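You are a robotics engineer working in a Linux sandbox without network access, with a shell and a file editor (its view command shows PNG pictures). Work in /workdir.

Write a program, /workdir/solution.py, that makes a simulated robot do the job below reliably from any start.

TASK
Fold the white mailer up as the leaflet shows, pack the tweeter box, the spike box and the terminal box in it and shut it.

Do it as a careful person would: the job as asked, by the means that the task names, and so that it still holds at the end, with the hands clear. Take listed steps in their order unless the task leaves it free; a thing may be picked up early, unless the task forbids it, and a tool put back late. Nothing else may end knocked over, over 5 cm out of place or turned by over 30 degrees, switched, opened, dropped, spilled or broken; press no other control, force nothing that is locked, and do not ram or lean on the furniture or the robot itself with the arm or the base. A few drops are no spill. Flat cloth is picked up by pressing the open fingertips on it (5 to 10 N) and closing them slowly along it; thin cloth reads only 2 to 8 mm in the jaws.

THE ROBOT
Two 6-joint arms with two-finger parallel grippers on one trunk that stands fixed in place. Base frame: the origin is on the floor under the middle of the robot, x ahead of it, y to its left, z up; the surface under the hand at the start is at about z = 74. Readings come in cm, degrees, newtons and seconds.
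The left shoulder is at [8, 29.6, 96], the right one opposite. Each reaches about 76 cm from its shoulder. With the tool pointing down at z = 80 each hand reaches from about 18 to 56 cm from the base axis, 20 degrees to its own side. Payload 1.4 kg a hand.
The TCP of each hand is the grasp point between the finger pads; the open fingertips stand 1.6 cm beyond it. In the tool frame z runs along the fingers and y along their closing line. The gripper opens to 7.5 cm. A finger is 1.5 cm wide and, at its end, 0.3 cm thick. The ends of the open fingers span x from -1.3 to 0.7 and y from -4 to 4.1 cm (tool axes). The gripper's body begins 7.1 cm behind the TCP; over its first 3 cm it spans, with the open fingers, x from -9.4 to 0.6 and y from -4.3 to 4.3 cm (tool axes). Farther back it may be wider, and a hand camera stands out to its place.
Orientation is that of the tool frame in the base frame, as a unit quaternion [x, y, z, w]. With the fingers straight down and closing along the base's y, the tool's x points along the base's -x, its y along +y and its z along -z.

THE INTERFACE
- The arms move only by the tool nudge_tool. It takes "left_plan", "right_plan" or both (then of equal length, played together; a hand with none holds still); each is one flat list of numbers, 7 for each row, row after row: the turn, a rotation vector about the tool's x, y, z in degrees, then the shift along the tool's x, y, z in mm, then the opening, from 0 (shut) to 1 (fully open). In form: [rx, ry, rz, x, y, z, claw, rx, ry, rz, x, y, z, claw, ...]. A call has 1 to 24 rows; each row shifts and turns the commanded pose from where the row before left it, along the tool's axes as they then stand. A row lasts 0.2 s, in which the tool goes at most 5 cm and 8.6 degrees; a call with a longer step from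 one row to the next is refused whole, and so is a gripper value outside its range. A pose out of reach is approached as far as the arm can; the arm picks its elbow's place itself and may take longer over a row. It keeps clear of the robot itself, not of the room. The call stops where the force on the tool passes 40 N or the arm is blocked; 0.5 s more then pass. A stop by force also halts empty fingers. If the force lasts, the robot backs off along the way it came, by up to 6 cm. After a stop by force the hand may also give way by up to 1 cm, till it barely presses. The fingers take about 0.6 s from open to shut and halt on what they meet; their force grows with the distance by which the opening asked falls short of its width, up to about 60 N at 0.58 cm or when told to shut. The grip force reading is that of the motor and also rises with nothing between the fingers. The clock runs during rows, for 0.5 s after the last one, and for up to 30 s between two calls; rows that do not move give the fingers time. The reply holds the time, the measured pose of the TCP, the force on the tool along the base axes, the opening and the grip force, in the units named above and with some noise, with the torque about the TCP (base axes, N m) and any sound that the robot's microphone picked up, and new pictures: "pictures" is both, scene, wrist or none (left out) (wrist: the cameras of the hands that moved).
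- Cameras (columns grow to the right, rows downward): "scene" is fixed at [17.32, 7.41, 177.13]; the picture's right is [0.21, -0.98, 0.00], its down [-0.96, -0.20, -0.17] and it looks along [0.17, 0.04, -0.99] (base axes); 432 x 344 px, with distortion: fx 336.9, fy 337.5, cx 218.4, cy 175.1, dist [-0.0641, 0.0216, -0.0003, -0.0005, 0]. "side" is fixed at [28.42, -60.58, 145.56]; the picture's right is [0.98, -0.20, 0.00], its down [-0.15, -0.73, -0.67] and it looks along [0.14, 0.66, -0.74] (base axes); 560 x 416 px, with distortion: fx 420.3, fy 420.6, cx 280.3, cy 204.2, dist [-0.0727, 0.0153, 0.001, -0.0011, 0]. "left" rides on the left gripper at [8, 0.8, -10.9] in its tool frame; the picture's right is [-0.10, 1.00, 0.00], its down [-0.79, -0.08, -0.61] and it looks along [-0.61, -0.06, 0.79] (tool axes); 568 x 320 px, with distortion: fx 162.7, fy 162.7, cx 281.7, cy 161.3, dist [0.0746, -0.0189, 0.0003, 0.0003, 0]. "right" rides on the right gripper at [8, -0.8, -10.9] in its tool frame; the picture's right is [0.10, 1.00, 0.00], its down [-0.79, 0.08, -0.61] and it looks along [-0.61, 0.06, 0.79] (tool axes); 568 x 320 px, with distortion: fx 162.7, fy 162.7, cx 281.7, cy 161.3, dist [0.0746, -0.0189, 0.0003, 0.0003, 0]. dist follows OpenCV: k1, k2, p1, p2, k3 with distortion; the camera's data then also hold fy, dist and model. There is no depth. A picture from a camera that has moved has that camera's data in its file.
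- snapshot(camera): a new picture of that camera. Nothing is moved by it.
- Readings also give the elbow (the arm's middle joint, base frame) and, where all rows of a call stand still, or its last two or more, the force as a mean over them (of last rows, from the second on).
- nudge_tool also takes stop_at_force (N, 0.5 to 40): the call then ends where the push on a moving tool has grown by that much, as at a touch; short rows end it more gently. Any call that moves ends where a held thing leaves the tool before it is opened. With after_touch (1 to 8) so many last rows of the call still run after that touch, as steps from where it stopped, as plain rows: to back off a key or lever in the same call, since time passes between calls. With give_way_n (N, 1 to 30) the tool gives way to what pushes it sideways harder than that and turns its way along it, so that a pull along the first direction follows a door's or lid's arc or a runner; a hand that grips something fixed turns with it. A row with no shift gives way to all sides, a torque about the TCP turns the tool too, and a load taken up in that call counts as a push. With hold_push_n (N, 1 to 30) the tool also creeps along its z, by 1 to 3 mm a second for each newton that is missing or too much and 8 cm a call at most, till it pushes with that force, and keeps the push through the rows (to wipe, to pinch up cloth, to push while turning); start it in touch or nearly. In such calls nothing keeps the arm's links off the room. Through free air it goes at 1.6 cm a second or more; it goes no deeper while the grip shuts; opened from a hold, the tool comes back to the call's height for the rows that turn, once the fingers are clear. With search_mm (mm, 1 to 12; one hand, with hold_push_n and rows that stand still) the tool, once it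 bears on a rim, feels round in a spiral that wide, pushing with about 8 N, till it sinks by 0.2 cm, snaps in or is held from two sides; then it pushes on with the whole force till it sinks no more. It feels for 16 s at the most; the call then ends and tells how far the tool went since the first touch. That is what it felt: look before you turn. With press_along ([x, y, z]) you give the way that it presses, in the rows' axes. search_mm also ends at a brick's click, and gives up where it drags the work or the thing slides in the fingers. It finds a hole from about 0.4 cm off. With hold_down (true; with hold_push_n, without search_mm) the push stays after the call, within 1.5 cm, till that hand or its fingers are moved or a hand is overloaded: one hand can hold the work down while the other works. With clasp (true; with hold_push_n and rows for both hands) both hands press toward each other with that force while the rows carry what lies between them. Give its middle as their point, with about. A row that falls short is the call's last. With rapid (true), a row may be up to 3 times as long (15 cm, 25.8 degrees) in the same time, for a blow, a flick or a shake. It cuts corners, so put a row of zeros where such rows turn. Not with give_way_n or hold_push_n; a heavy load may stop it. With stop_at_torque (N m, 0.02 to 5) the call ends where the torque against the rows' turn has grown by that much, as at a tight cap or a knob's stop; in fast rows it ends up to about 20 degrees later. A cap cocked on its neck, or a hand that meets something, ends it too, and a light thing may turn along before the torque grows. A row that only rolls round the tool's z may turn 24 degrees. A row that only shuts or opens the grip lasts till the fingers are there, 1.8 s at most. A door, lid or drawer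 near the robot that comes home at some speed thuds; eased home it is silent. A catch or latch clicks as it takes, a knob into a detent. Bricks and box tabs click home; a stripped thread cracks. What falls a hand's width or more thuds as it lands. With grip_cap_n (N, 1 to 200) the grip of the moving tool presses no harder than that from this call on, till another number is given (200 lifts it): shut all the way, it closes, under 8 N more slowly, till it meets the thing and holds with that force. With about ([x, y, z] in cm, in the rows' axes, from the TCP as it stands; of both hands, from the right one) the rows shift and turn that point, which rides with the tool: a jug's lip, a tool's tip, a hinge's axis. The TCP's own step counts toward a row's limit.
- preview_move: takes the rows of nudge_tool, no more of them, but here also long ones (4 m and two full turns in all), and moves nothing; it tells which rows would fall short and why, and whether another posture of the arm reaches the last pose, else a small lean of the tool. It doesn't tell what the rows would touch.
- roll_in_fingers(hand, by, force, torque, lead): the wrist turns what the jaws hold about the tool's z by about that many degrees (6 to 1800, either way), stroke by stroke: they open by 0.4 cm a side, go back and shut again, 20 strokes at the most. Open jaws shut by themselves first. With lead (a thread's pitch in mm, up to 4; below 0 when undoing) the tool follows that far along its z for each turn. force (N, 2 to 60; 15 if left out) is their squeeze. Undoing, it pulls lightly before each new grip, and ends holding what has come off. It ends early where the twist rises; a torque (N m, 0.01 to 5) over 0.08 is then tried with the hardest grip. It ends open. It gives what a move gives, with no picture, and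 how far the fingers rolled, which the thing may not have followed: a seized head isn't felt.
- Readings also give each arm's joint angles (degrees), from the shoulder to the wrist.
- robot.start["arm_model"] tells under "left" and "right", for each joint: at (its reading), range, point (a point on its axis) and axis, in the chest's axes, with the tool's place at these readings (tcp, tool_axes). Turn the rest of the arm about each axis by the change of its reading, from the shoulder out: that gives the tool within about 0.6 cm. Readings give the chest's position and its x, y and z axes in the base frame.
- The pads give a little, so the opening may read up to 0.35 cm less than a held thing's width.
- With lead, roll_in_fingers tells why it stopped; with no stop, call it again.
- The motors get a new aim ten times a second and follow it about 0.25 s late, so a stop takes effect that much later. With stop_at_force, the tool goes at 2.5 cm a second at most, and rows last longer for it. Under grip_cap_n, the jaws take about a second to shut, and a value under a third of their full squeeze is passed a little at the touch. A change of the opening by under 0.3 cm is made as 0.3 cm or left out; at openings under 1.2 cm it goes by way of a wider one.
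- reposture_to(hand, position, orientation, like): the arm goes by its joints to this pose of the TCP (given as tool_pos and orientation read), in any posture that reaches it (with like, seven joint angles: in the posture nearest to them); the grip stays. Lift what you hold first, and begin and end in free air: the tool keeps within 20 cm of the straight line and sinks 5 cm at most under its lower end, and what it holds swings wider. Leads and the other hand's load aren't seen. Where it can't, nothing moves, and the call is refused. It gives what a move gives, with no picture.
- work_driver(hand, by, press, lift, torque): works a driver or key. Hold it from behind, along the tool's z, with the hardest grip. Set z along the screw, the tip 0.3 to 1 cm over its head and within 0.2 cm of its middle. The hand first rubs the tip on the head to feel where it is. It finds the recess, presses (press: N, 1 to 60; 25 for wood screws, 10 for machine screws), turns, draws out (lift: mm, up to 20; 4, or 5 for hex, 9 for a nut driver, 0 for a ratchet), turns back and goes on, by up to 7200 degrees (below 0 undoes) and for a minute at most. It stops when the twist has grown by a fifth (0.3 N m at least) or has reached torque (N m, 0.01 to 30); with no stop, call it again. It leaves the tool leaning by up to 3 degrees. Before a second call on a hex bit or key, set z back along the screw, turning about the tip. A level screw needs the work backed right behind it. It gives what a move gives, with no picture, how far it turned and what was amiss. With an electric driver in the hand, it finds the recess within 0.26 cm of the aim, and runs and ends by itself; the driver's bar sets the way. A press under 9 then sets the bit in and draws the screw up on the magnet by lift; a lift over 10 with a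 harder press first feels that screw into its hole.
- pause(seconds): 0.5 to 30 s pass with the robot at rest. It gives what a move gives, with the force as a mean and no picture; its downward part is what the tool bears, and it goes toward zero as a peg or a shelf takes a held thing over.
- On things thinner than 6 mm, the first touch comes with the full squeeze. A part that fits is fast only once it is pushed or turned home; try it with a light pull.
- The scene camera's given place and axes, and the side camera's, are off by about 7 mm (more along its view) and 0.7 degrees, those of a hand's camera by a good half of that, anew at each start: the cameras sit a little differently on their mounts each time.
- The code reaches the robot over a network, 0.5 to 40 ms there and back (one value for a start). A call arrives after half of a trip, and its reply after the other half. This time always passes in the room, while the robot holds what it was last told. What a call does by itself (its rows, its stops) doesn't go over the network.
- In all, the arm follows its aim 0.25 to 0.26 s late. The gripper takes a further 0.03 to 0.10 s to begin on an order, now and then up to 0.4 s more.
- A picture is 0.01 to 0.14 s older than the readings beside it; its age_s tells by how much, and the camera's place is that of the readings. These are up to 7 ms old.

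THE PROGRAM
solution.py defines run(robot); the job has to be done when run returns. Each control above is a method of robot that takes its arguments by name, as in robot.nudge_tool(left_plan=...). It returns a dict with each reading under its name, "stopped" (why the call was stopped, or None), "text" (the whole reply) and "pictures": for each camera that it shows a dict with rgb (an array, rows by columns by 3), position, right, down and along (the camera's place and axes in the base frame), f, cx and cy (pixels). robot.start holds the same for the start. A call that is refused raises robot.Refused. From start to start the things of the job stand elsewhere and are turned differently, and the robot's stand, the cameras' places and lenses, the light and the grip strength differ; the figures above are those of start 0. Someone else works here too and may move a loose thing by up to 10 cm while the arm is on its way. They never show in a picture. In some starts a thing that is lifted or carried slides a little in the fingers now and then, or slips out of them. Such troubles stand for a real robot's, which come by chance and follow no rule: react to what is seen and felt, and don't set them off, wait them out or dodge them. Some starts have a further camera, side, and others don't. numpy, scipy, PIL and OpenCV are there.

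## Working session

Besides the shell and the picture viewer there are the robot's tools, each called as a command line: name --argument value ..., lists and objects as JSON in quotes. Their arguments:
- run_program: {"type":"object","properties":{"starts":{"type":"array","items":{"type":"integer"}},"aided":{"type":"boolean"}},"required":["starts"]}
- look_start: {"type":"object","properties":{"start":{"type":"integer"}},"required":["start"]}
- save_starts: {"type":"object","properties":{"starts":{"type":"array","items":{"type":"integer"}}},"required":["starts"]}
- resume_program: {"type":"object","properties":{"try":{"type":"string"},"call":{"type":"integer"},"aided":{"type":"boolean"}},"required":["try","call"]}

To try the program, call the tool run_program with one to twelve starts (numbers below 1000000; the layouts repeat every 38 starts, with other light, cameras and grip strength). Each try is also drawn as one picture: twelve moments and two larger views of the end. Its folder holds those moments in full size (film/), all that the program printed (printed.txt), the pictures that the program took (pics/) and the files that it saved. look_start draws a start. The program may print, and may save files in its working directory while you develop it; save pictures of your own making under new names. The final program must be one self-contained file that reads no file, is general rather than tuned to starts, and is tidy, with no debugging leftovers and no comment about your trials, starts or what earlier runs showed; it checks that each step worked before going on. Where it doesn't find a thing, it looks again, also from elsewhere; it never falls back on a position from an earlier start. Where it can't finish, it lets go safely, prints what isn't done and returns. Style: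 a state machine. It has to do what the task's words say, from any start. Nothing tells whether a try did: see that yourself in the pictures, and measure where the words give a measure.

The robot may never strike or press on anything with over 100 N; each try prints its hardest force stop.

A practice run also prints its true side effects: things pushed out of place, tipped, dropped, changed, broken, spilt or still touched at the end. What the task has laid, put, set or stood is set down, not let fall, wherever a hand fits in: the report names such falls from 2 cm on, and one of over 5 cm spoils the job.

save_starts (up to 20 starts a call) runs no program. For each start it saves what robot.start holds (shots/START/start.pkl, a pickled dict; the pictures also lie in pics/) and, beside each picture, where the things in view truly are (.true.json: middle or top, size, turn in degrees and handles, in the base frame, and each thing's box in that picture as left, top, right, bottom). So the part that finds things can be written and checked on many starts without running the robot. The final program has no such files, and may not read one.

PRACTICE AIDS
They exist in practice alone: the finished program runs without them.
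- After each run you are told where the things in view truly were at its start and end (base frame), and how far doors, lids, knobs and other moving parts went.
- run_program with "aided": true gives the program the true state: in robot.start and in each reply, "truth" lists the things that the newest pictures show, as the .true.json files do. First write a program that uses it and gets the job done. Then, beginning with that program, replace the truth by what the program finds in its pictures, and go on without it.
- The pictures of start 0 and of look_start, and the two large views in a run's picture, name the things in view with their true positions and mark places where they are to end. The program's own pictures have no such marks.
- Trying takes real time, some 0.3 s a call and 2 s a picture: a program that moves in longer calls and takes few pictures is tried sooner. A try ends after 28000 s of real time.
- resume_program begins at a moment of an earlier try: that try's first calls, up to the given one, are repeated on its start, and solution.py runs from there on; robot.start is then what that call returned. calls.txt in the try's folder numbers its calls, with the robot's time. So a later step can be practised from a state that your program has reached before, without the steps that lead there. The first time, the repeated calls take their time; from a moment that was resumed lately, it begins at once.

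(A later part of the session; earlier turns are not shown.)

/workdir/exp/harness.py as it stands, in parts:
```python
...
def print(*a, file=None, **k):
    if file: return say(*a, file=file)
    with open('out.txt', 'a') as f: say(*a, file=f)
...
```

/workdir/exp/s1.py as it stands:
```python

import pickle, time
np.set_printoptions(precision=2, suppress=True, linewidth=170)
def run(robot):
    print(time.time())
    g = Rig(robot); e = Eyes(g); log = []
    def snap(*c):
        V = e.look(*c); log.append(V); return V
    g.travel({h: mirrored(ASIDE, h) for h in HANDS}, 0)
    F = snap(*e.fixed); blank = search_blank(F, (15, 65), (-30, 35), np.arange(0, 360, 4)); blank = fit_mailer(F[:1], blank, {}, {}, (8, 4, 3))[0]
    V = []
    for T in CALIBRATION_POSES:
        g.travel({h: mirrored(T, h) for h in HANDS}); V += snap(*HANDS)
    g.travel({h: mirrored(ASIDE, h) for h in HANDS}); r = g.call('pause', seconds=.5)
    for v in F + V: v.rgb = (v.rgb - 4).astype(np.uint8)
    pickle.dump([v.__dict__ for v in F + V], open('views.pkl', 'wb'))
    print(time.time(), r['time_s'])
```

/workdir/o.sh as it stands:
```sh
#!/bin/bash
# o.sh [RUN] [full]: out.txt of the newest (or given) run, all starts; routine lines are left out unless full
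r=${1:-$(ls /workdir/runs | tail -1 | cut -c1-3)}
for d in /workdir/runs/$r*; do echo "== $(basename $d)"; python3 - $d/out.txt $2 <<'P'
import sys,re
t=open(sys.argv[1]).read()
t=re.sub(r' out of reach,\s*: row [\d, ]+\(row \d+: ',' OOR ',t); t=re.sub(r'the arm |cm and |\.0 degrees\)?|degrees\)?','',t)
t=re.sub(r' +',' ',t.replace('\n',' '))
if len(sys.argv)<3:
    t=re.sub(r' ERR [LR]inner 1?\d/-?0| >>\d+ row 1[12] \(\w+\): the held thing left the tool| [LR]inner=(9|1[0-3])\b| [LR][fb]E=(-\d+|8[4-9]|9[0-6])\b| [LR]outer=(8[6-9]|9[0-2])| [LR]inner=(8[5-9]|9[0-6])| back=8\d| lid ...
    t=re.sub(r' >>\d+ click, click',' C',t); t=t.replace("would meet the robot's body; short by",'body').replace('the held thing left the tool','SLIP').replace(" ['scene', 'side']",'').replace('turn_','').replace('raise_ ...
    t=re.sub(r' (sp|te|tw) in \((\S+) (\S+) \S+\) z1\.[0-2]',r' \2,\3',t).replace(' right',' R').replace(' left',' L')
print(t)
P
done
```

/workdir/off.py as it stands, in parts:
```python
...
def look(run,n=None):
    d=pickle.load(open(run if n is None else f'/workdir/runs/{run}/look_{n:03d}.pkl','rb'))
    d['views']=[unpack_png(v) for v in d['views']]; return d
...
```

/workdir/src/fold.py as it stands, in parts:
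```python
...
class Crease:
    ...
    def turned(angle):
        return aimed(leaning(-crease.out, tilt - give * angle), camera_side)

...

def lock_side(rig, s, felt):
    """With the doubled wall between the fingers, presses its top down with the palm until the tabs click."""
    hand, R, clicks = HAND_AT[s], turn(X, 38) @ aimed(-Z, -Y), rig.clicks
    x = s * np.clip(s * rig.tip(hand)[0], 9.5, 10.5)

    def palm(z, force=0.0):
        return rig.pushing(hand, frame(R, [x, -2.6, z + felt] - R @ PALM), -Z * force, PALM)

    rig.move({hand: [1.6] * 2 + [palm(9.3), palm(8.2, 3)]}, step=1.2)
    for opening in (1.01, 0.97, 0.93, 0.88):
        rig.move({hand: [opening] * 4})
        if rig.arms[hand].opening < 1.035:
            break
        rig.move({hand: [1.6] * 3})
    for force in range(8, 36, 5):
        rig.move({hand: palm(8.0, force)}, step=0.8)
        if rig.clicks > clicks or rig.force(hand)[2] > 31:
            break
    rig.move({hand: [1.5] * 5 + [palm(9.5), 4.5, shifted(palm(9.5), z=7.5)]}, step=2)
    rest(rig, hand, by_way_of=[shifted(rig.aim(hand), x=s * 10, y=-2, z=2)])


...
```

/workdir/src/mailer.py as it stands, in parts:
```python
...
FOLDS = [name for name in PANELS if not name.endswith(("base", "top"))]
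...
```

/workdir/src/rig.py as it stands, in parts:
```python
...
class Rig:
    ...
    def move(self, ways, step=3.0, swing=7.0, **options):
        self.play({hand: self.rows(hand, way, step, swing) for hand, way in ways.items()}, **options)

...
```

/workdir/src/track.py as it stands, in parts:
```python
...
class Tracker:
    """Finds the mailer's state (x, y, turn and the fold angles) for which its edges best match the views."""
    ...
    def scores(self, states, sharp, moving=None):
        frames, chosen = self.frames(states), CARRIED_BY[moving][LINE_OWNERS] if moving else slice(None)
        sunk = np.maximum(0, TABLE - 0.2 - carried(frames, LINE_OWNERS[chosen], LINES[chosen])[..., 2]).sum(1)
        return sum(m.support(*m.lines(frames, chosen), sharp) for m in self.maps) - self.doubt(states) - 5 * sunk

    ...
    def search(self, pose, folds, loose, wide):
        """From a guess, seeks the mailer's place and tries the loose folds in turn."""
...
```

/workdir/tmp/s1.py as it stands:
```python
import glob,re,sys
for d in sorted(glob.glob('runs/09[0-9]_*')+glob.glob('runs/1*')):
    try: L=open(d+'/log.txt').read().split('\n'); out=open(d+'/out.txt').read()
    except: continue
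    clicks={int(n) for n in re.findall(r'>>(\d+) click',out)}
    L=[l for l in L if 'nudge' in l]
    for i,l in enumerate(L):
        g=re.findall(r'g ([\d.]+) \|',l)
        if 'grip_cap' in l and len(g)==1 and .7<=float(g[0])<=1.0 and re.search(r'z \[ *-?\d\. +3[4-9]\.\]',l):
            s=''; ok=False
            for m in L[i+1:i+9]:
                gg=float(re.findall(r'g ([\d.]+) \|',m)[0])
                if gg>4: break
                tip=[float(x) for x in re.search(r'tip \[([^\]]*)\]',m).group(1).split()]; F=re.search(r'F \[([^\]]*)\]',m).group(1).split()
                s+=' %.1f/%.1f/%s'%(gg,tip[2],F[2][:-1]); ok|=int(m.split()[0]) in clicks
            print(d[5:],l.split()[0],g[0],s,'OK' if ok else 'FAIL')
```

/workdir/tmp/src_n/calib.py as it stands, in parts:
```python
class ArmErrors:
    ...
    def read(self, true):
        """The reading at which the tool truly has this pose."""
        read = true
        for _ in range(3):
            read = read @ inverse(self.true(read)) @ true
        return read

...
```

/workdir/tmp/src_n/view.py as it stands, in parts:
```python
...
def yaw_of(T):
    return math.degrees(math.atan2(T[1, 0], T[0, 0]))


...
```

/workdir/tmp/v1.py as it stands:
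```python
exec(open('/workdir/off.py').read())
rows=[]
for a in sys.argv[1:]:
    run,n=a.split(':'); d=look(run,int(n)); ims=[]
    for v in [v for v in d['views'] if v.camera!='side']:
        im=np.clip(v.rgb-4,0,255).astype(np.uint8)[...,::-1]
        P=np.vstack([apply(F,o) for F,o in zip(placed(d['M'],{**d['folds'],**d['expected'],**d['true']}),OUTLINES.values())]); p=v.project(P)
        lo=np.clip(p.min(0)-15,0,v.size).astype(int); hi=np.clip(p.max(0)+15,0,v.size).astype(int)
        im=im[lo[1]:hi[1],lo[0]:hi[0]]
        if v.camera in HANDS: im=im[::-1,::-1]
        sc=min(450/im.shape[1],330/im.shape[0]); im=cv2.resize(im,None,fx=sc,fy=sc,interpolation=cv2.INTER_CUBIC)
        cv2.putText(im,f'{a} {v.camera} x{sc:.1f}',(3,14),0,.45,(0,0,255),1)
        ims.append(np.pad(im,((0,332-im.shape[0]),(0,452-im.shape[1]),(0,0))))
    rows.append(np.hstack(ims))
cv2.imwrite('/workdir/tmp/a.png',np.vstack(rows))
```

```bash
cd /workdir; cat src/lid.py src/pack.py src/eyes.py
```

```text
ON_THE_GOODS = 2.1


def lid_frames(lid, tuck=0.0):
    return panel_frames({"back": 90, "lid": lid, "tuck": tuck})


def side_on(s, lean):
    """Fingers that reach in from side s along a flap's faces, in the axes of the flat blank."""
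    return aimed(np.dot(cos_sin(lean), [-Y, -s * X]), s * X - Y)


def crease_tuck(rig, s, lid, top=113):
    """While the other hand holds the packed tray down, takes the tuck by its faces and bends it over; the lid keeps its place."""
    hand, holder, upright = HAND_AT[s], HAND_AT[-s], -16
    R = turn(X, 16) @ aimed(leaning(s * X, 25), -s * X)
    way = [standing([-s * 13, -3.5, 13], R), standing([-s * 3, -2, 10], R)]

    def grip(lid_angle, tuck=0.0, back=0.0):
        return lid_frames(lid_angle, tuck)["tuck"] @ tip_at([s * (4.5 + back), 26.5, CARD / 2], side_on(s, 68))

    def bent(lid_angle, tuck, down=3.0, ahead=-1.7):
        F, T = lid_frames(lid_angle)["lid"], grip(lid_angle, tuck)
        on_crease = apply(inverse(T), apply(F, [s * 4.5, 24.66, 0]))
        return shifted(rig.pushing(hand, T, F[:3, :3] @ [0, -down, ahead], on_crease), *lag)

    hold_base(rig, holder, -s, -0.4, R, -16 * Z, way, ON_THE_GOODS)
    rig.travel({hand: [grip(lid, back=16), grip(lid, back=8)]}, 5)
    rig.move({hand: grip(lid)}, step=2)
    rig.settle(hand, grip(lid), 2, 0.3)
    lag = rig.lag(hand)
    rig.move({hand: [0] * 2}, grip_cap_n=200)
    rig.move({hand: [bent(lid, 0, 2, 0)] + [bent(lid + (upright - lid) * a / 60, a) for a in range(10, 61, 10)]}, step=1.5)
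    rig.move({hand: [bent(upright, a) for a in range(70, 101, 10)]}, step=1.5)
    _, y, z = apply(rig.pose(hand) @ inverse(grip(0)), [0, 5.9, 18.9])
    yielded = np.clip(math.degrees(math.atan2(5.9 - y, z - 7.47)) - upright, -5, 15)
    rig.move({hand: bent(upright, top + yielded)}, step=1.5)
    rig.move({hand: [bent(upright, 90, 2, -1), bent(upright, 75, 1, -0.5), bent(upright, 63, 0, 0)]}, step=1.5)
    rig.move({hand: [3, 3, shifted(rig.aim(hand), x=s * 10)]}, step=2)
    rest(rig, hand, by_way_of=[shifted(rig.aim(hand), x=s * 8, y=-3)])
    rig.move({holder: [rig.pose(holder), *way[::-1]]}, step=2.5)
    rest(rig, holder)


def onto_the_goods(s):
    """A way for the hand of side s under the tuck and down on the middle box."""
    def leant(lean, x, y, z):
        return standing([s * (1.2 + x), y, ON_THE_GOODS + z], turn(Y, s * 8) @ aimed(leaning(Y, lean), -Y))

    return [leant(30, 16, -3.8, 7.9), leant(30, 0, -3.8, 6.7), leant(35, 0, -1.6, 3.4), leant(39.5, 0, 0.5, 0)]


def fold_wing(rig, s, lid):
    """While the other hand holds the packed tray down, sweeps a wing round and pinches it against the lid."""
    hand, holder = HAND_AT[s], HAND_AT[-s]
    F, R = lid_frames(lid + 9)["lid"], side_on(s, 78)

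    def key(out, front, back, push=0.0):
        opening = max(0, front - back)
        T = F @ tip_at([s * (9.22 + out), 18.8, CARD / 2 + front - opening / 2], R)
        return rig.pushing(hand, T, F[:3, :3] @ unit([-s * front, 0, out]) * push), opening

    *way, held = onto_the_goods(-s)
    rig.travel({holder: way}, 0)
    hold(rig, holder, held, -15 * Z)
    before = key(3.6, -4, 0)[0]
    rig.travel({hand: [shifted(before, x=s * 9, y=-8), shifted(before, x=s * 7)]}, 0)
    rig.move({hand: before}, step=2)
    rig.move({hand: [key(3.6, 0, 0, 1), key(3.3, 2.2, -1, 2), key(2.4, 3.5, -2.5, 2), key(0.8, 3.9, -3, 2), key(-1, 3.5, -3, 2),
                     key(-2.3, 2.4, -2, 2), key(-3.1, 1.2, -1, 1), key(-3.4, 0.5, -0.5), key(-3.4, 0.5, -0.5)]}, step=1.2, grip_cap_n=200)
    rig.call("pause", seconds=1)
    rig.move({hand: [key(-3, 1.2, -1.5), key(-2, 2.6, -2), key(1, 3, -2.5), key(9, 3, -2.5)]}, step=1.5)
    rig.move({holder: [rig.pose(holder)] + [shifted(T, z=0.6) for T in way[::-1]]}, step=2.5)
    rest(rig, *HANDS)


def astride(s, lid, tuck, on_tuck, on_lid=None, tilt=None, opening=None):
    """Pose and opening with one fingertip on the tuck and the other on the lid, so far from their crease, or level with it."""
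    F = lid_frames(lid, tuck)
    front = apply(F["tuck"], [s * 1.5, 24.66 + on_tuck, 0])
    back = None if on_lid is None else apply(F["lid"], [s * 1.5, 24.66 - on_lid, 0])
    if tilt is not None:
        across = np.array([0, *cos_sin(tilt)]) * opening
        front, back = (front, front + across) if back is None else (back - across, back)
    line = back - front
    return tip_at((front + back) / 2, turn(line, s * 15) @ aimed(np.cross(line, X), s * X), (0.3, 0)), np.linalg.norm(line)


def shut_lid(rig, s, lid, tuck):
    """Brings the lid down between two fingers that keep the tuck bent in, steers the tuck behind the front wall and presses."""
    hand, lag = HAND_AT[s], np.zeros(3)

    def follow(*keys, press=0.0):
        way = [astride(s, *key) for key in keys]
        rig.move({hand: [(shifted(rig.pushing(hand, T, -press * (Z + 0.2 * Y)), *lag), opening) for T, opening in way]}, step=1.2)

    def felt_lid():
        tips = [apply(rig.pose(hand), [0.3, k * rig.arms[hand].opening / 2, TIP]) for k in (-1, 1)]
        _, y, z = max(tips, key=lambda tip: tip[1])
        return math.degrees(math.atan2(5.9 - y, z - 7.47))

    first, poised = (lid, tuck, 5, None, 5, JAWS), (46, 106, 4.6, 6)
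    above = astride(s, *first)[0]
    rig.travel({hand: [shifted(above, x=s * 14, y=-2, z=3), shifted(above, z=2.5)]}, JAWS)
    rig.settle(hand, shifted(above, z=2), 1, 0.3)
    follow(first, (lid + 6, (tuck + 103) / 2, 5, None, -2, JAWS), (lid + 9, 103, 5, None, -8, JAWS),
           (5, 105, 4.8, 2.3), (18, 105, 4.8, 3.6), (32, 105, 4.7, 5), poised)
    rig.settle(hand, astride(s, *poised)[0], 2, 0.25)
    lag = rig.aim(hand)[:3, 3] - astride(s, *poised)[0][:3, 3]
    follow((55, 107, 4.2, 6), (63, 105, 3.4, 6))
    for press in range(3, 19, 3):
        follow((72, 100, 2.6, 6), press=press)
        if felt_lid() > 69:
            break
    follow((73, 100, 4, 6, 2, 6.6), (76, 100, 4, 6, -10, JAWS), press=3)
    follow((82, 90, 4, 5.7, -12, JAWS), (90, 90, 4, 5.5, -12, JAWS), press=3)
    follow((90, 90, 4, 5.5, -12, JAWS), press=14)
    rig.call("pause", seconds=2)
    lift_off(rig, hand, 10)
    rest(rig, hand, by_way_of=[shifted(rig.aim(hand), x=s * 14, z=2)])


def press_lid(rig, s, lid):
    """Presses a lid that stands ajar home by its front edge."""
    hand, R = HAND_AT[s], aimed(leaning(-s * X, 10), s * X)
    ajar, home = (standing(apply(lid_frames(angle)["lid"], [0, 23, 0]), R) for angle in (lid, 90))
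    rig.travel({hand: [shifted(ajar, x=s * 14, z=8), shifted(ajar, z=4)]}, 0)
    rig.move({hand: ajar}, step=1.5)
    rig.move({hand: rig.pushing(hand, home, -22 * Z)}, step=0.8)
    rig.call("pause", seconds=2)
    lift_off(rig, hand, 8)
    rest(rig, hand, by_way_of=[shifted(rig.aim(hand), x=s * 14, z=2)])


SLOTS = {"spike box": (-5.7, -18, 0.0), "terminal box": (5.2, 18, 0.0), "tweeter box": (-0.3, 0, 0.7)}
GRIP_HEIGHT = 1.0
PACKING_LEANS = (24, 19, 29, 15, 33)
OPEN_FINGERS = np.array([(x, s * y, z) for s in (-1, 1) for x, y, z in ((0.7, 4.2, TIP), (-0.9, 4.2, TIP), (-2, 4.9, 0.4), (0.7, 4.9, 0.4))])


def like_turns(name):
    return (0, 90, 180, 270) if GOODS[name][0] == GOODS[name][1] else (0, 180)


def grips(name, leans, skews=(0,)):
    """Tool poses, in a box's own axes, that take it across its width: the likeliest first."""
    return [tip_at([0, 0, GOODS[name][2] - GRIP_HEIGHT], turn(Z, a + skew) @ aimed(leaning(X, lean), -X))
            for skew in skews for lean in leans for a in like_turns(name)]


def rim_of(name, pose):
    corners = footprint(name)
    return apply(pose, np.linspace(corners, np.roll(corners, -1, 0), 5).reshape(-1, 3))


class Bench:
    """What is on the table at one moment, and which moves it leaves free. All poses are in the base frame."""

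    def __init__(self, rig, table, frames, boxes, caution=0):
        self.rig, self.table, self.frames, self.boxes, self.caution = rig, table, frames, boxes, caution
        outlines = [apply(F, outline) for F, outline in zip(frames, OUTLINES.values())]
        self.card = cells_under(outline for outline in outlines if outline[:, 2].min() < TABLE + 2)

    def card_gap(self, centres, radii):
        gaps = [np.hypot(np.maximum(0, -depth_inside(outline, p)), p[:, 2] - CARD / 2) - radii
                for outline, p in zip(OUTLINES.values(), (apply(inverse(F), centres) for F in self.frames))]
        return np.min(gaps)

    def reaches(self, hand, T, margin, clearance=0.6):
        """Whether the arm reaches a pose clear of the robot, the table, what stands on it and the mailer."""
        arm = self.rig.arms[hand]
        read = arm.errors.read(T)
        if arm.margin(read) < margin or arm.body_clearance(read) < clearance:
            return False
        centres, radii = (a[2:arm.kin.HAND + 6] for a in arm.kin.spheres(T))
        beside = np.maximum(centres[:, 1] - self.table.right + 6.5, centres[:, 2] - TABLE - 8)
        room = np.min([value_at(self.table.room, centres) - 1, centres[:, 2] - TABLE, beside], 0) - radii
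        return room.min() > 0.4 and self.card_gap(centres, radii) > 0.7

    def can_take(self, hand, name, T):
        """Whether the open hand can come down to a pose without touching another thing."""
        fingers = apply(T, OPEN_FINGERS)
        if any(depth_inside(apply(pose, footprint(other)), fingers).max() > -0.5 for other, pose in self.boxes.items() if other != name):
            return False
        if not self.reaches(hand, T, 2 + self.caution, 0.8 + self.caution):
            return False
        if min(self.card_gap(fingers + Z * z, 0.0) for z in (0.6, 3, 6)) < 0.7:
            return False
        return self.rig.reachable(hand, [inverse(self.rig.work) @ P for P in (*way_down(self.rig, hand, T), shifted(T, z=-0.5))])

    def hands_for(self, pose):
        return HANDS if pose[1, 3] > 0 else HANDS[::-1]

    def packing_grip(self, name, pose):
        """A hand and a grip that hold the box as it must be held in the mailer, or None."""
        hand = self.hands_for(pose)[0]
        return next(((hand, G) for G in grips(name, PACKING_LEANS) if self.can_take(hand, name, pose @ G)), None)

    def spots(self, name, hand, busy):
        """Places where a box could lie, lengthwise to the arm and outside the busy cells: the best first."""
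        out = (CELLS - self.rig.arms[hand].kin.points[0])[..., :2]
        reach, free = np.linalg.norm(out, axis=2), distance_from(busy)
        others = [np.linalg.norm(CELLS - pose[:3, 3], axis=2) - 6 for other, pose in self.boxes.items() if other != name]
        slack = np.min([free - 0.5, self.table.inside + 0.5, self.table.room - 4, reach - 21, 60 - reach, *others], 0)
        worth = np.minimum(slack, 7) - 0.04 * np.linalg.norm(CELLS - self.boxes[name][:3, 3], axis=2) - 0.03 * np.abs(reach - 40)
        cells = np.argwhere(slack > 3.2)
        poses = (level(*CELLS[i, j, :2], math.degrees(math.atan2(*out[i, j, ::-1]))) for i, j in sorted(cells, key=lambda c: -worth[tuple(c)])[:400:3])
        return [pose for pose in poses if value_at(free, rim_of(name, pose)).min() > 1.4]

    def laid(self, name, pose):
        """A box's pose with the height of what it lies on."""
        return shifted(pose, z=TABLE + CARD * value_at(self.card, rim_of(name, pose)).any() - pose[2, 3])

    def takes(self, hand, name):
        """The grips by which a hand can lift a box at all."""
        every = grips(name, (24, 12, 34, 0, -15, 40, -30), (0, 12, -12, 24, -24))
        return list(islice((G for G in every if self.can_take(hand, name, self.boxes[name] @ G)), 6))

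    def parking(self, name, busy):
        """A hand, its grip on a box and its pose to set that down outside the busy cells, or None."""
        for hand in self.hands_for(self.boxes[name]):
            takes = self.takes(hand, name)
            for spot in self.spots(name, hand, busy)[:40] if takes else ():
                puts = ((G, self.laid(name, spot) @ frame(turn(Z, a)) @ G) for G in takes for a in like_turns(name))
                for G, put in puts if self.packing_grip(name, spot) else ():
                    if self.can_take(hand, name, put):
                        return hand, G, put
        return None

    def carrying(self, hand, start, goal):
        """The lowest way from above one pose to above another that keeps hand and box off the mailer."""
        for height in (3.5, 7, 11, 15):
            way = [shifted(start, z=height), shifted(goal, z=height)]
            if all(self.reaches(hand, T, -5) and self.card_gap(T[None, :3, 3] + 2 * Z, 4.5) > 0 for T in between(way)[1:-1]):
                return way + [shifted(goal, z=3)]
        return [shifted(start, z=7), mirrored(REST, hand), shifted(goal, z=7), shifted(goal, z=3)]

    def following(self, hand, points):
        """Poses in which the shut fingers follow points on the table, from the first for as far as they can."""
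        arm, best = self.rig.arms[hand], []

        def pose(point, roll):
            out = arm.outward(point)
            lean = np.interp((point - arm.kin.points[0]) @ out, [13, 19, 26, 42, 46, 50, 58, 66, 70], [-30, -8, -5, -6, -2, 8, 26, 44, 54])
            return standing(point, aimed(leaning(out, lean), turn(Z, roll * SIDES[hand]) @ -out))

        inside = value_at(self.table.inside, np.array(points))
        least = np.minimum.accumulate(inside)
        onto_the_edge = (least < 1.5) & (inside > np.maximum(least + 1, -1.5))
        points = points[:np.argmax(np.r_[onto_the_edge, True])]
        for roll in (45, 0, 90, -45, -90):
            way = list(takewhile(lambda T: self.reaches(hand, T, 4), (pose(point, roll) for point in points)))
            best = max(best, way, key=len)
            if len(best) == len(points):
                break
        return best

    def drawing(self, name, busy):
        """A hand and a way along which its fingertip can draw a box out of the busy cells and into reach, or None."""
        start = self.boxes[name][:3, 3] * [1, 1, 0] + TABLE * Z
        card = distance_from(self.card)
        hand = self.hands_for(self.boxes[name])[0]
        spots = sorted((spot[:3, 3] for spot in self.spots(name, hand, busy)), key=lambda spot: np.linalg.norm(spot - start))
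        for behind, spot in ((behind, spot) for behind in (6, 4, 2) for spot in spots[:12]):
            line = np.linspace(start, spot, 8)
            gaps = np.min([value_at(card, line) - 4.5] + [np.linalg.norm(line - pose[:3, 3], axis=1) - 8.5 for other, pose in self.boxes.items() if other != name], 0)
            if gaps.min() > min(0, gaps[0]) - 0.5:
                way = self.following(hand, line - np.outer(np.linspace(behind, 2, 8), unit(spot - start)))
                if len(way) > 4:
                    return hand, way
        return None

    def clearing(self, name, now, later, must_grip):
        """The move, if any, that takes a box out of the cells that are needed, or makes it fit to be packed."""
        def clear_of(busy):
            return value_at(distance_from(busy), rim_of(name, self.boxes[name])).min() > 0

        fit = self.packing_grip(name, self.boxes[name]) is not None
        if fit and clear_of(later):
            return None
        goals = [later]
        if not clear_of(now) or must_grip and not fit:
            flat = bool(self.frames[:, 2, 2].min() > 0.9)
            goals += [np.abs(CELLS[..., 1]) > 9] * flat + [now]
        if any(self.takes(hand, name) for hand in HANDS):
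            return next((("park", *move) for move in (self.parking(name, busy) for busy in goals) if move), None)
        return next((("draw", *move) for move in (self.drawing(name, busy) for busy in (later, now, self.card)) if move), None)


def way_down(rig, hand, T):
    """Poses by way of which a hand comes to hover above a pose; near the arm's foot they lie farther out."""
    arm = rig.arms[hand]
    out = arm.outward(T[:3, 3])
    near = np.clip(28 - (T[:3, 3] - arm.kin.points[0]) @ out, 0, 8)
    return [shifted(T, *10 * Z + 0.8 * near * out), shifted(T, *5 * Z + 0.25 * near * out)]


def take(rig, hand, name, T):
    """Comes down on a box, grips it and lifts it; gives how far above the planned pose it was gripped."""
    rig.move({hand: [way_down(rig, hand, T)[-1], shifted(T, z=0.6)]}, step=1.5)
    rig.settle(hand, T, 2, 0.15)
    rig.move({hand: [0] * 2}, grip_cap_n=25)
    high = rig.pose(hand)[2, 3] - T[2, 3]
    rig.move({hand: [0 if holds(rig, hand, name) else JAWS, shifted(rig.aim(hand), z=3.5)]}, step=1.5)
    check_held(rig, hand, name)
    return high


def holds(rig, hand, name):
    return rig.arms[hand].claw == 0 and -0.7 < rig.arms[hand].opening - GOODS[name][1] < 1.2


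def check_held(rig, hand, name):
    if not holds(rig, hand, name):
        raise Trouble(f"the {name} is not in the fingers")


def set_down(rig, hand, name, T, opening):
    rig.move({hand: shifted(T, z=0.8)}, step=1.5, patience=0)
    check_held(rig, hand, name)
    rig.settle(hand, shifted(T, z=0.15), 2, 0.15)
    rig.move({hand: [opening] * 2}, grip_cap_n=200)


def beside_the_tray(s, lean=24):
    return tip_at([s * 24, -1, 6], aimed(leaning(Y, lean), -Y))


def put_in_the_tray(rig, hand, name, lean, high):
    """Takes the held box over the side wall and sets it down in its slot, the fingers leaning away from the near wall."""
    s, (x, tilt, drop), (_, width, tall) = SIDES[hand], SLOTS[name], GOODS[name]
    z = CARD + tall - GRIP_HEIGHT + high + drop + abs(cos_sin(tilt)[1]) * width / 2
    T = tip_at([x, 0.4, z], turn(Y, -tilt) @ aimed(leaning(Y, lean), -Y))
    rig.travel({hand: [shifted(beside_the_tray(s, lean), x=-s * 7, z=5), shifted(T, y=-0.5, z=9.5)]})
    check_held(rig, hand, name)
    rig.move({hand: shifted(T, z=3)}, step=2, patience=0)
    rig.settle(hand, shifted(T, z=2.5), 1, 0.15)
    set_down(rig, hand, name, T, width + 0.5)
    here = rig.aim(hand)
    rig.move({hand: [shifted(here, *-2 * here[:3, 2]), shifted(here, -1.5 * np.sign(tilt), -1, 10)]}, step=2)
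    rest(rig, hand, by_way_of=[shifted(beside_the_tray(s), y=-2, z=8)])


def mirrored(T, hand):
    """A pose given for the left hand, as it is for this hand."""
    flip = np.diag([1.0, -SIDES[hand], 1.0, 1.0])
    return flip @ T @ flip


def gazing(x, y, z, heading, lean, roll):
    return frame(turn(turn(Z, heading) @ -Y, lean) @ turn(Z, roll) @ aimed(-Z, -X), [x, y, z])


ASIDE = frame(turn(Z, 35) @ aimed(leaning(X, 15), -X), [27, 45, 101])
CALIBRATION_POSES = [gazing(*numbers) for numbers in (
    (42, 22, 84, 150, 15, -30), (51, 18, 87, 45, 25, -30), (36, 27, 84, 30, 50, -135), (32, 23, 87, -90, 0, -135),
    (45, 6, 90, -60, 80, -135), (34, 11, 90, -15, 75, -75), (44, 33, 86, -30, 65, -60), (48, 25, 87, -75, 55, -75),
    (37, 12, 82, -105, 55, -75), (35, 23, 84, -60, 75, 30), (38, 5, 97, -45, 45, 60), (38, 12, 82, -135, 35, 45))]


class Eyes:
    """Takes pictures and knows where the cameras truly are."""

    def __init__(self, rig):
        self.rig = rig
        self.fixed = {camera: View(picture).given for camera, picture in rig.robot.start["pictures"].items() if camera not in HANDS}

    def look(self, *cameras):
        self.rig.call("pause", seconds=0.5)
        views = []
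        for camera in cameras:
            view = View(self.rig.call("snapshot", camera=camera)["pictures"][camera])
            view.camera, view.arms = camera, {hand: (arm.reading, arm.opening) for hand, arm in self.rig.arms.items()}
            views.append(self.place(view))
        return views

    def place(self, view):
        """Gives a view the best known pose of its camera and of the arms."""
        view.blocks, view.spheres = view.blocks[:1], []
        view.pose = self.fixed.get(view.camera)
        for hand, (reading, opening) in view.arms.items():
            arm = self.rig.arms[hand]
            tool = arm.errors.true(reading)
            centres, radii = arm.kin.spheres(tool)
            if hand == view.camera:
                view.pose = arm.errors.camera(reading, view.given)
                view.blocks += [(tool, block) for block in gripper_blocks(opening)]
                centres, radii = centres[arm.kin.HAND:], radii[arm.kin.HAND:]
            view.spheres.append((centres, radii + 1.0))
        view.balance()
        return view

    def calibrate(self, hand_views, fixed_views, blank):
        """Learns the arms' errors and the cameras' places from views of the flat blank; gives the blank's pose."""
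        arms = [arm.errors for arm in self.rig.arms.values()]
        for reaches in ((22, 14, 8, 4, 3), (6, 3, 3)):
            for errors in arms:
                errors.views = []
            for view in hand_views:
                information, share = fit_camera(self.place(view), blank, reaches)
                if share > 0.45:
                    self.rig.arms[view.camera].errors.add_view(view.arms[view.camera][0], view.given, inverse(blank) @ view.pose, information)
            blank, misfit = fit_arms(arms, blank)
        if misfit > 2.0 or min(len(errors.views) for errors in arms) < 6:
            raise Trouble("the hands' views of the blank do not agree")
        for view in fixed_views:
            view.pose = view.given
            fit_camera(view, blank, (16, 8, 4, 3), (0.005, 0.3))
            self.fixed[view.camera] = view.pose
        for view in hand_views + fixed_views:
            self.place(view)
        return blank
```

```bash
cd /workdir; python3 tmp/s1.py | tail -52; ./o.sh 103 | grep -A1 "start2$\|start17"; head -c 1500 runs/103_start2/calls.txt
```

```text
098_start16 375 0.8  1.6/1.8/11 1.0/1.7/10 1.0/1.6/16 1.0/1.5/22 OK
098_start16 413 0.8  1.4/1.7/11 1.0/1.7/12 1.0/1.5/17 1.0/1.3/23 OK
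098_start21 570 0.8  1.6/1.9/11 1.0/1.8/11 1.0/1.7/17 1.0/1.5/24 OK
098_start21 621 0.8  1.6/1.8/9 1.1/1.7/9 1.1/1.6/16 1.1/1.5/22 1.1/1.5/28 1.1/1.0/31 1.1/0.9/35 FAIL
098_start21 665 0.8  1.4/1.8/11 1.0/1.7/10 1.0/1.6/16 1.0/1.4/21 OK
098_start27 342 0.8  1.6/1.8/8 0.9/1.8/11 0.9/1.6/18 0.9/1.5/23 OK
098_start27 378 0.8  1.6/1.8/9 0.9/1.8/6 0.9/1.7/13 0.9/1.5/18 0.9/1.3/24 OK
098_start30 320 0.8  1.6/1.8/11 1.0/1.8/9 0.9/1.6/17 0.9/1.4/22 OK
098_start30 357 0.8  1.5/1.8/12 1.0/1.8/10 1.0/1.6/16 1.0/1.4/20 OK
098_start33 341 0.8  1.7/1.7/9 1.1/1.6/7 1.1/1.4/14 OK
098_start33 377 0.8  1.4/1.7/10 0.9/1.7/10 0.9/1.6/15 0.9/1.5/20 0.9/1.4/25 0.9/0.9/28 OK
098_start4 423 0.8  1.6/1.8/12 1.0/1.8/10 1.0/1.5/16 OK
098_start4 459 0.8  1.4/1.6/11 1.0/1.6/13 1.0/1.4/17 1.0/1.3/21 OK
098_start5 403 0.8  1.6/1.8/10 0.9/1.7/12 0.9/1.5/16 0.9/1.4/21 0.9/1.3/26 OK
098_start5 442 0.8  1.4/1.7/12 0.9/1.7/11 0.9/1.6/17 0.9/1.4/21 OK
098_start7 360 0.8  1.6/1.8/10 0.9/1.8/9 0.9/1.7/14 0.9/1.5/21 OK
098_start7 398 0.8  1.4/1.7/10 1.1/1.6/11 1.1/1.4/19 1.1/1.3/23 1.1/1.2/29 1.1/0.7/31 FAIL
098_start7 429 0.9  1.6/1.8/9 1.0/1.7/7 0.9/1.6/15 1.0/1.4/20 1.0/1.2/26 OK
098_start9 418 0.8  1.6/1.7/12 1.0/1.7/11 1.0/1.5/16 1.0/1.3/20 OK
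098_start9 455 0.8  1.6/1.8/10 1.0/1.8/11 1.0/1.6/17 1.0/1.4/20 OK
099_start12 346 0.8  1.6/1.8/11 0.9/1.7/10 0.9/1.6/16 0.9/1.5/22 OK
100_start12 429 0.8  0.8/2.1/3 1.6/2.1/0 1.6/1.9/4 1.6/1.9/11 0.9/1.8/12 0.9/1.7/17 0.9/1.6/22 1.6/1.7/21 OK
100_start12 432 0.8  1.6/2.1/0 1.6/1.9/4 1.6/1.9/11 0.9/1.8/12 0.9/1.7/17 0.9/1.6/22 1.6/1.7/21 1.5/1.7/10 OK
101_start12 360 0.8  1.6/1.8/8 0.9/1.8/10 0.9/1.7/14 0.9/1.6/21 OK
103_start0 368 0.8  1.6/1.8/11 1.0/1.7/11 1.0/1.5/15 1.0/1.4/20 OK
103_start0 407 0.8  1.6/1.7/10 0.9/1.6/12 0.9/1.5/15 0.9/1.3/21 OK
103_start10 332 0.8  1.6/1.8/10 1.0/1.9/1 0.0/-0.1/26 1.0/1.6/16 1.0/1.5/21 1.0/1.3/26 OK
103_start10 372 0.8  1.4/1.7/13 1.0/1.6/12 1.0/1.5/17 1.0/1.3/22 OK
103_start11 372 0.8  1.6/1.8/10 1.0/1.8/9 1.0/1.6/14 1.0/1.5/22 OK
103_start11 411 0.8  1.6/1.7/12 1.0/1.7/12 1.0/1.6/17 1.0/1.3/22 OK
103_start13 333 0.8  1.6/1.7/12 1.1/1.7/8 1.6/1.7/10 0.9/1.6/10 1.0/1.4/17 0.9/1.3/21 OK
103_start13 374 0.8  1.6/1.8/10 1.1/1.9/0 1.0/1.8/0 1.0/1.6/12 1.0/1.5/17 1.0/1.3/22 OK
103_start14 344 0.8  1.4/1.8/12 1.0/1.8/9 1.6/1.8/10 1.1/1.8/4 1.6/1.8/9 0.9/1.7/8 0.9/1.6/13 0.9/1.5/19 OK
103_start14 387 0.8  1.4/1.8/11 1.3/1.8/12 1.6/1.8/9 0.9/1.8/10 0.9/1.5/15 OK
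103_start15 418 0.8  1.4/1.8/11 1.0/1.8/10 1.0/1.6/16 1.0/1.4/21 OK
103_start15 455 0.8  1.7/1.8/9 1.0/1.7/9 1.0/1.6/13 1.0/1.4/21 OK
103_start17 406 0.8  1.6/1.7/9 1.3/1.7/8 1.6/1.9/2 0.9/1.9/0 0.9/1.6/15 0.9/1.4/17 0.9/1.3/20 0.9/1.0/26 OK
103_start17 438 0.9  1.6/1.6/8 1.1/1.6/6 1.6/1.7/0 1.0/1.7/1 1.0/1.5/11 1.0/1.3/18 1.0/1.2/23 1.0/0.9/25 FAIL
103_start17 462 0.9  1.6/1.5/11 1.0/1.5/6 1.0/1.4/13 1.0/1.3/16 1.0/1.2/23 1.0/0.9/27 1.0/0.4/29 1.0/0.2/35 FAIL
103_start17 484 0.9  1.6/1.5/8 1.0/1.5/5 1.0/1.4/13 1.0/1.2/18 1.0/1.1/21 1.0/0.9/26 1.0/0.4/29 1.0/0.2/35 FAIL
103_start17 524 0.8  1.4/1.7/11 1.0/1.6/11 1.0/1.5/16 1.0/1.3/19 OK
103_start2 364 0.8  1.4/1.7/9 0.9/1.6/11 0.9/1.5/17 0.9/1.4/21 0.9/1.2/27 OK
103_start2 403 0.8  1.4/1.8/10 1.0/1.7/10 1.6/1.9/1 0.8/1.9/1 0.8/1.6/15 0.8/1.5/21 0.8/1.4/28 0.8/1.0/29 FAIL
103_start2 436 0.8  1.6/1.7/8 0.9/1.7/9 0.9/1.6/15 0.9/1.4/21 OK
103_start21 473 0.8  1.6/1.9/12 1.0/1.8/9 1.0/1.7/17 1.0/1.5/22 OK
103_start21 511 0.8  1.6/1.8/11 0.9/1.7/11 0.9/1.6/17 0.9/1.4/24 OK
103_start3 342 0.8  1.6/1.7/11 0.9/1.6/11 0.9/1.5/15 0.9/1.4/20 0.9/1.2/25 OK
103_start3 381 0.8  1.7/1.7/9 1.0/1.8/1 1.0/1.7/10 1.0/1.5/16 1.0/1.3/20 OK
103_start6 346 0.8  1.6/1.8/12 0.9/1.7/11 0.9/1.5/20 0.9/1.4/23 0.9/1.2/27 OK
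103_start6 382 0.8  1.6/1.7/10 1.0/1.7/10 1.0/1.4/14 1.0/1.3/20 OK
103_start8 394 0.8  1.6/1.9/11 0.9/1.8/10 0.9/1.7/16 0.9/1.5/23 OK
103_start8 431 0.8  1.4/1.8/11 1.0/1.7/12 1.0/1.6/16 1.0/1.4/21 OK
== 103_start17
#0 survey table 16.5 -38.5 68.5 (39.0 -3.0 0) (31.9 2.0 -78) #75 park spike R (59.0 -32.0 -2) #114 park terminal R (31.0 -34.0 -9) park: the terminal box has moved #143 park terminal R (31.0 -34.0 -9) #183 park tweeter L (43.0 46.0 23) #208 blank moved to (39.7 -2.8 2) #225 rfront front=17 #246 rback lid=10 #267 sback #293 sfront #314 slide moved (-0.3 -1.0 1) #330 ears R #358 ears L LfE=83 #386 roll R C Router=22 ERR Router 22/90 #430 roll R #457 press_side R #479 press_side R #506 roll L C #544 pack spike -5.4,0.4 #573 pack terminal 5.6,0.2 #598 pack tweeter -0.3,0.2 #624 bend_tuck tuck=50 #643 wing L Lwing=94 #658 wing R Rwing=98 #674 shut lid=90 tuck=86 DONE t=1081 real 1559 
== 103_start2
#0 survey table 14.5 -54.5 53.5 (36.0 -3.0 0) (29.3 -2.2 -64) #74 park spike R (43.0 -45.0 -22) #100 draw tweeter >>101 L OOR body 1.2 5 tw MISSEEN None true (24.8 42.1 70) #113 seek tweeter #130 blank moved to (37.1 -2.6 2) #147 rfront front=17 #167 rback lid=6 #187 sback moved (-0.5 0.1 -1) #212 sfront #234 slide #251 ears R #279 ears L #322 park terminal R (30.0 -45.0 -32) #346 roll R C #385 roll L Louter=51 Linner=56 #428 roll L C #454 pack spike -5.9,0.4 #482 pack terminal 5.3,0.7 #507 pack tweeter -0.2,0.5 #532 bend_tuck tuck=54 #551 wing L Lwing=93 #566 wing R Rwing=96 #581 shut >>586 row 1 (right): SLIP lid=91 tuck=85 DONE t=973 real 1496 
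1 3.0 s nudge_tool
2 4.0 s pause
3 4.0 s snapshot
4 4.0 s snapshot
5 7.7 s nudge_tool
6 8.7 s pause
7 8.7 s snapshot
8 8.7 s snapshot
9 10.3 s nudge_tool
10 11.3 s pause
11 11.3 s snapshot
12 11.3 s snapshot
13 15.2 s nudge_tool
14 16.2 s pause
15 16.2 s snapshot
16 16.2 s snapshot
17 18.4 s nudge_tool
18 19.5 s pause
19 19.5 s snapshot
20 19.5 s snapshot
21 22.5 s nudge_tool
22 23.6 s pause
23 23.6 s snapshot
24 23.6 s snapshot
25 25.9 s nudge_tool
26 26.9 s pause
27 26.9 s snapshot
28 26.9 s snapshot
29 29.0 s nudge_tool
30 30.0 s pause
31 30.0 s snapshot
32 30.0 s snapshot
33 31.8 s nudge_tool
34 32.8 s pause
35 32.8 s snapshot
36 32.9 s snapshot
37 34.4 s nudge_tool
38 35.5 s pause
39 35.5 s snapshot
40 35.5 s snapshot
41 39.0 s nudge_tool
42 40.0 s pause
43 40.0 s snapshot
44 40.0 s snapshot
45 42.0 s nudge_tool
46 43.1 s pause
47 43.1 s snapshot
48 43.1 s snapshot
49 45.5 s nudge_tool
50 46.6 s pause
51 46.6 s snapshot
52 46.6 s snapshot
53 49.2 s nudge_tool
54 66.6 s pause
55 66.6 s snapshot
56 66.6 s snapshot
57 66.6 s snapshot
58 66.6 s snapshot
59 72.8 s nudge_tool
60 72.8 s preview_move
61 73.1 s preview_move
62 73.2 s preview_move
63 73.2 s preview_move
64 73.3 s preview_move
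65 73.4 s preview_move
66 73.5 s preview_move
67 73.5 s preview_move
68 73.6 s preview_move
69 73.7 s preview_move
70 73.7 s preview_move
71 73.8 s preview_move
72 73.8 s preview_move
73 73.9 s preview_move
74 74.0 s preview_move
75 76.1 s nudge_tool
76 77.1 s pause
77 77.2 s snapshot
78 78.2
```

```bash
cd /workdir; python3 - <<'E'
import re
s=open('src/fold.py').read()
old=s[s.index("    for opening in (1.01, 0.97, 0.93, 0.88):"):s.index("    for force in range(8, 36, 5):")]
s=s.replace(old,"    open_exactly(rig, hand, 0.955, 0.08)\n")
s=s.replace('''def lock_side(''','''def open_exactly(rig, hand, width, within):
    """Asks for an opening, by way of a wider one, until the jaws come to rest near it."""
    asked = width + 0.045
    for _ in range(6):
        rig.move({hand: [1.6] * 3 + [asked] * 4})
        miss = rig.arms[hand].opening - width
        if abs(miss) < within:
            break
        asked -= np.clip(miss / 4, -0.03, 0.03)


def lock_side(''')
open('src/fold.py','w').write(s)
E
python3 tmp/v1.py 103_start17:425; ls runs/103_start17/look*
```

```text
runs/103_start17/look_058.pkl
runs/103_start17/look_097.pkl
runs/103_start17/look_126.pkl
runs/103_start17/look_164.pkl
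runs/103_start17/look_204.pkl
runs/103_start17/look_220.pkl
runs/103_start17/look_241.pkl
runs/103_start17/look_262.pkl
runs/103_start17/look_288.pkl
runs/103_start17/look_309.pkl
runs/103_start17/look_326.pkl
runs/103_start17/look_353.pkl
runs/103_start17/look_381.pkl
runs/103_start17/look_400.pkl
runs/103_start17/look_425.pkl
runs/103_start17/look_457.pkl
runs/103_start17/look_479.pkl
runs/103_start17/look_501.pkl
runs/103_start17/look_518.pkl
runs/103_start17/look_539.pkl
runs/103_start17/look_570.pkl
runs/103_start17/look_597.pkl
runs/103_start17/look_624.pkl
runs/103_start17/look_643.pkl
runs/103_start17/look_658.pkl
runs/103_start17/look_674.pkl
runs/103_start17/look_692.pkl
```

View /workdir/tmp/a.png

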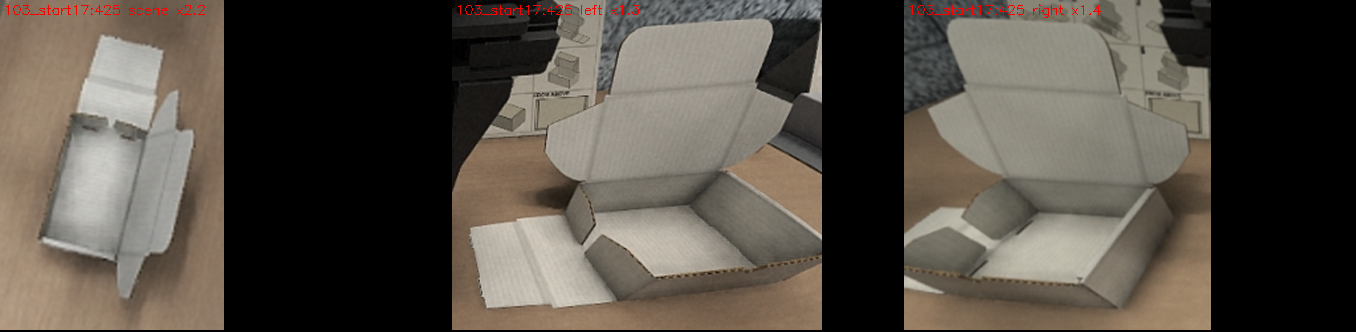

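```bash
cd /workdir; cat > tmp/t17.py <<'E'
exec(open('/workdir/off.py').read())
d=look('103_start17',425)
print({k:round(v) for k,v in d['folds'].items()}, d['expected'], d['loose'], d['true'])
T=Tracker([v for v in d['views'] if v.camera!='side'])
order=[*d['expected'], *(n for n in FOLDS if n in d['loose'])]
for g in ({**d['folds'],**d['expected']}, d['folds']):
    sc,st,gu=T.search(d['pose'],g,order,False); print(sc, st[:3], {k:round(v) for k,v in zip(FOLDS,st[3:])})
g={**d['folds'],**d['expected']}
for M in (d['M'],d['pose']):
    st=np.array([*M[:2,3],yaw_of(M),*(g[n] for n in FOLDS)],float); T.guess=st; print(st[:3],T.scores(st[None],False))
    low,high,r=T.SWINGS['outer']; A=np.arange(low,high,25/r); S=T.turned(st,'right outer',A)
    print(np.c_[A,T.scores(S,False,'right outer'),T.scores(S,False)].round(0)[::2].T)
E
python3 tmp/t17.py
```

```text
{'front': 84, 'back': 88, 'lid': -19, 'tuck': 0, 'left front ear': 83, 'left back ear': 85, 'left outer': 0, 'left inner': 0, 'left wing': 0, 'right front ear': 90, 'right back ear': 92, 'right outer': 0, 'right inner': 10, 'right wing': 0} {'right outer': 90, 'right inner': 90} {'lid', 'back', 'front', 'right back ear', 'right front ear', 'left front ear', 'right inner', 'left back ear'} {'left wing': 0.0, 'left inner': -0.05, 'right wing': 0.0, 'right top': 81.6, 'left top': -0.2, 'left front ear': 81.6, 'right front ear': 89.5, 'right outer': 89.7, 'left outer': 0.0, 'right inner': 89.65, 'left back ear': 82.3}
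1014.0713327708266 [ 39.05   0.1  -88.6 ] {'front': 84, 'back': 88, 'lid': -18, 'tuck': 0, 'left front ear': 83, 'left back ear': 85, 'left outer': 0, 'left inner': 0, 'left wing': 0, 'right front ear': 90, 'right back ear': 92, 'right outer': 90, 'right inner': 93, 'right wing': 0}
1040.9629962940257 [ 39.05   0.1  -88.6 ] {'front': 87, 'back': 89, 'lid': -19, 'tuck': 0, 'left front ear': 83, 'left back ear': 82, 'left outer': 0, 'left inner': 0, 'left wing': 0, 'right front ear': 90, 'right back ear': 92, 'right outer': 21, 'right inner': 93, 'right wing': 0}
[ 38.99   0.06 -88.98] [992.67]
[[  0.   4.   8.  12.  17.  21.  25.  29.  33.  38.  42.  46.  50.  54.  58.  63.  67.  71.  75.  79.  83.  88.  92.]
 [  1.   4.   9.  11.  17.  20.  10.   3.  -0.  -2.  -1.   8.  15.   8.  16.   7.   6.   3.   7.  25.  76. 115. 120.]
 [933. 936. 942. 944. 950. 953. 942. 935. 930. 927. 928. 936. 943. 932. 939. 924. 920. 914. 916. 931. 973. 993. 990.]]
[ 39.05   0.1  -89.6 ] [976.25]
[[  0.   4.   8.  12.  17.  21.  25.  29.  33.  38.  42.  46.  50.  54.  58.  63.  67.  71.  75.  79.  83.  88.  92.]
 [ -4.  -3.   2.   7.  15.  18.   8.   3.  -1.  -4.  -3.   6.  13.   5.  14.   5.   4.   5.   8.  32.  85. 118. 118.]
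 [909. 910. 915. 920. 928. 930. 921. 915. 910. 906. 906. 914. 921. 909. 916. 903. 898. 896. 898. 918. 963. 976. 969.]]
```

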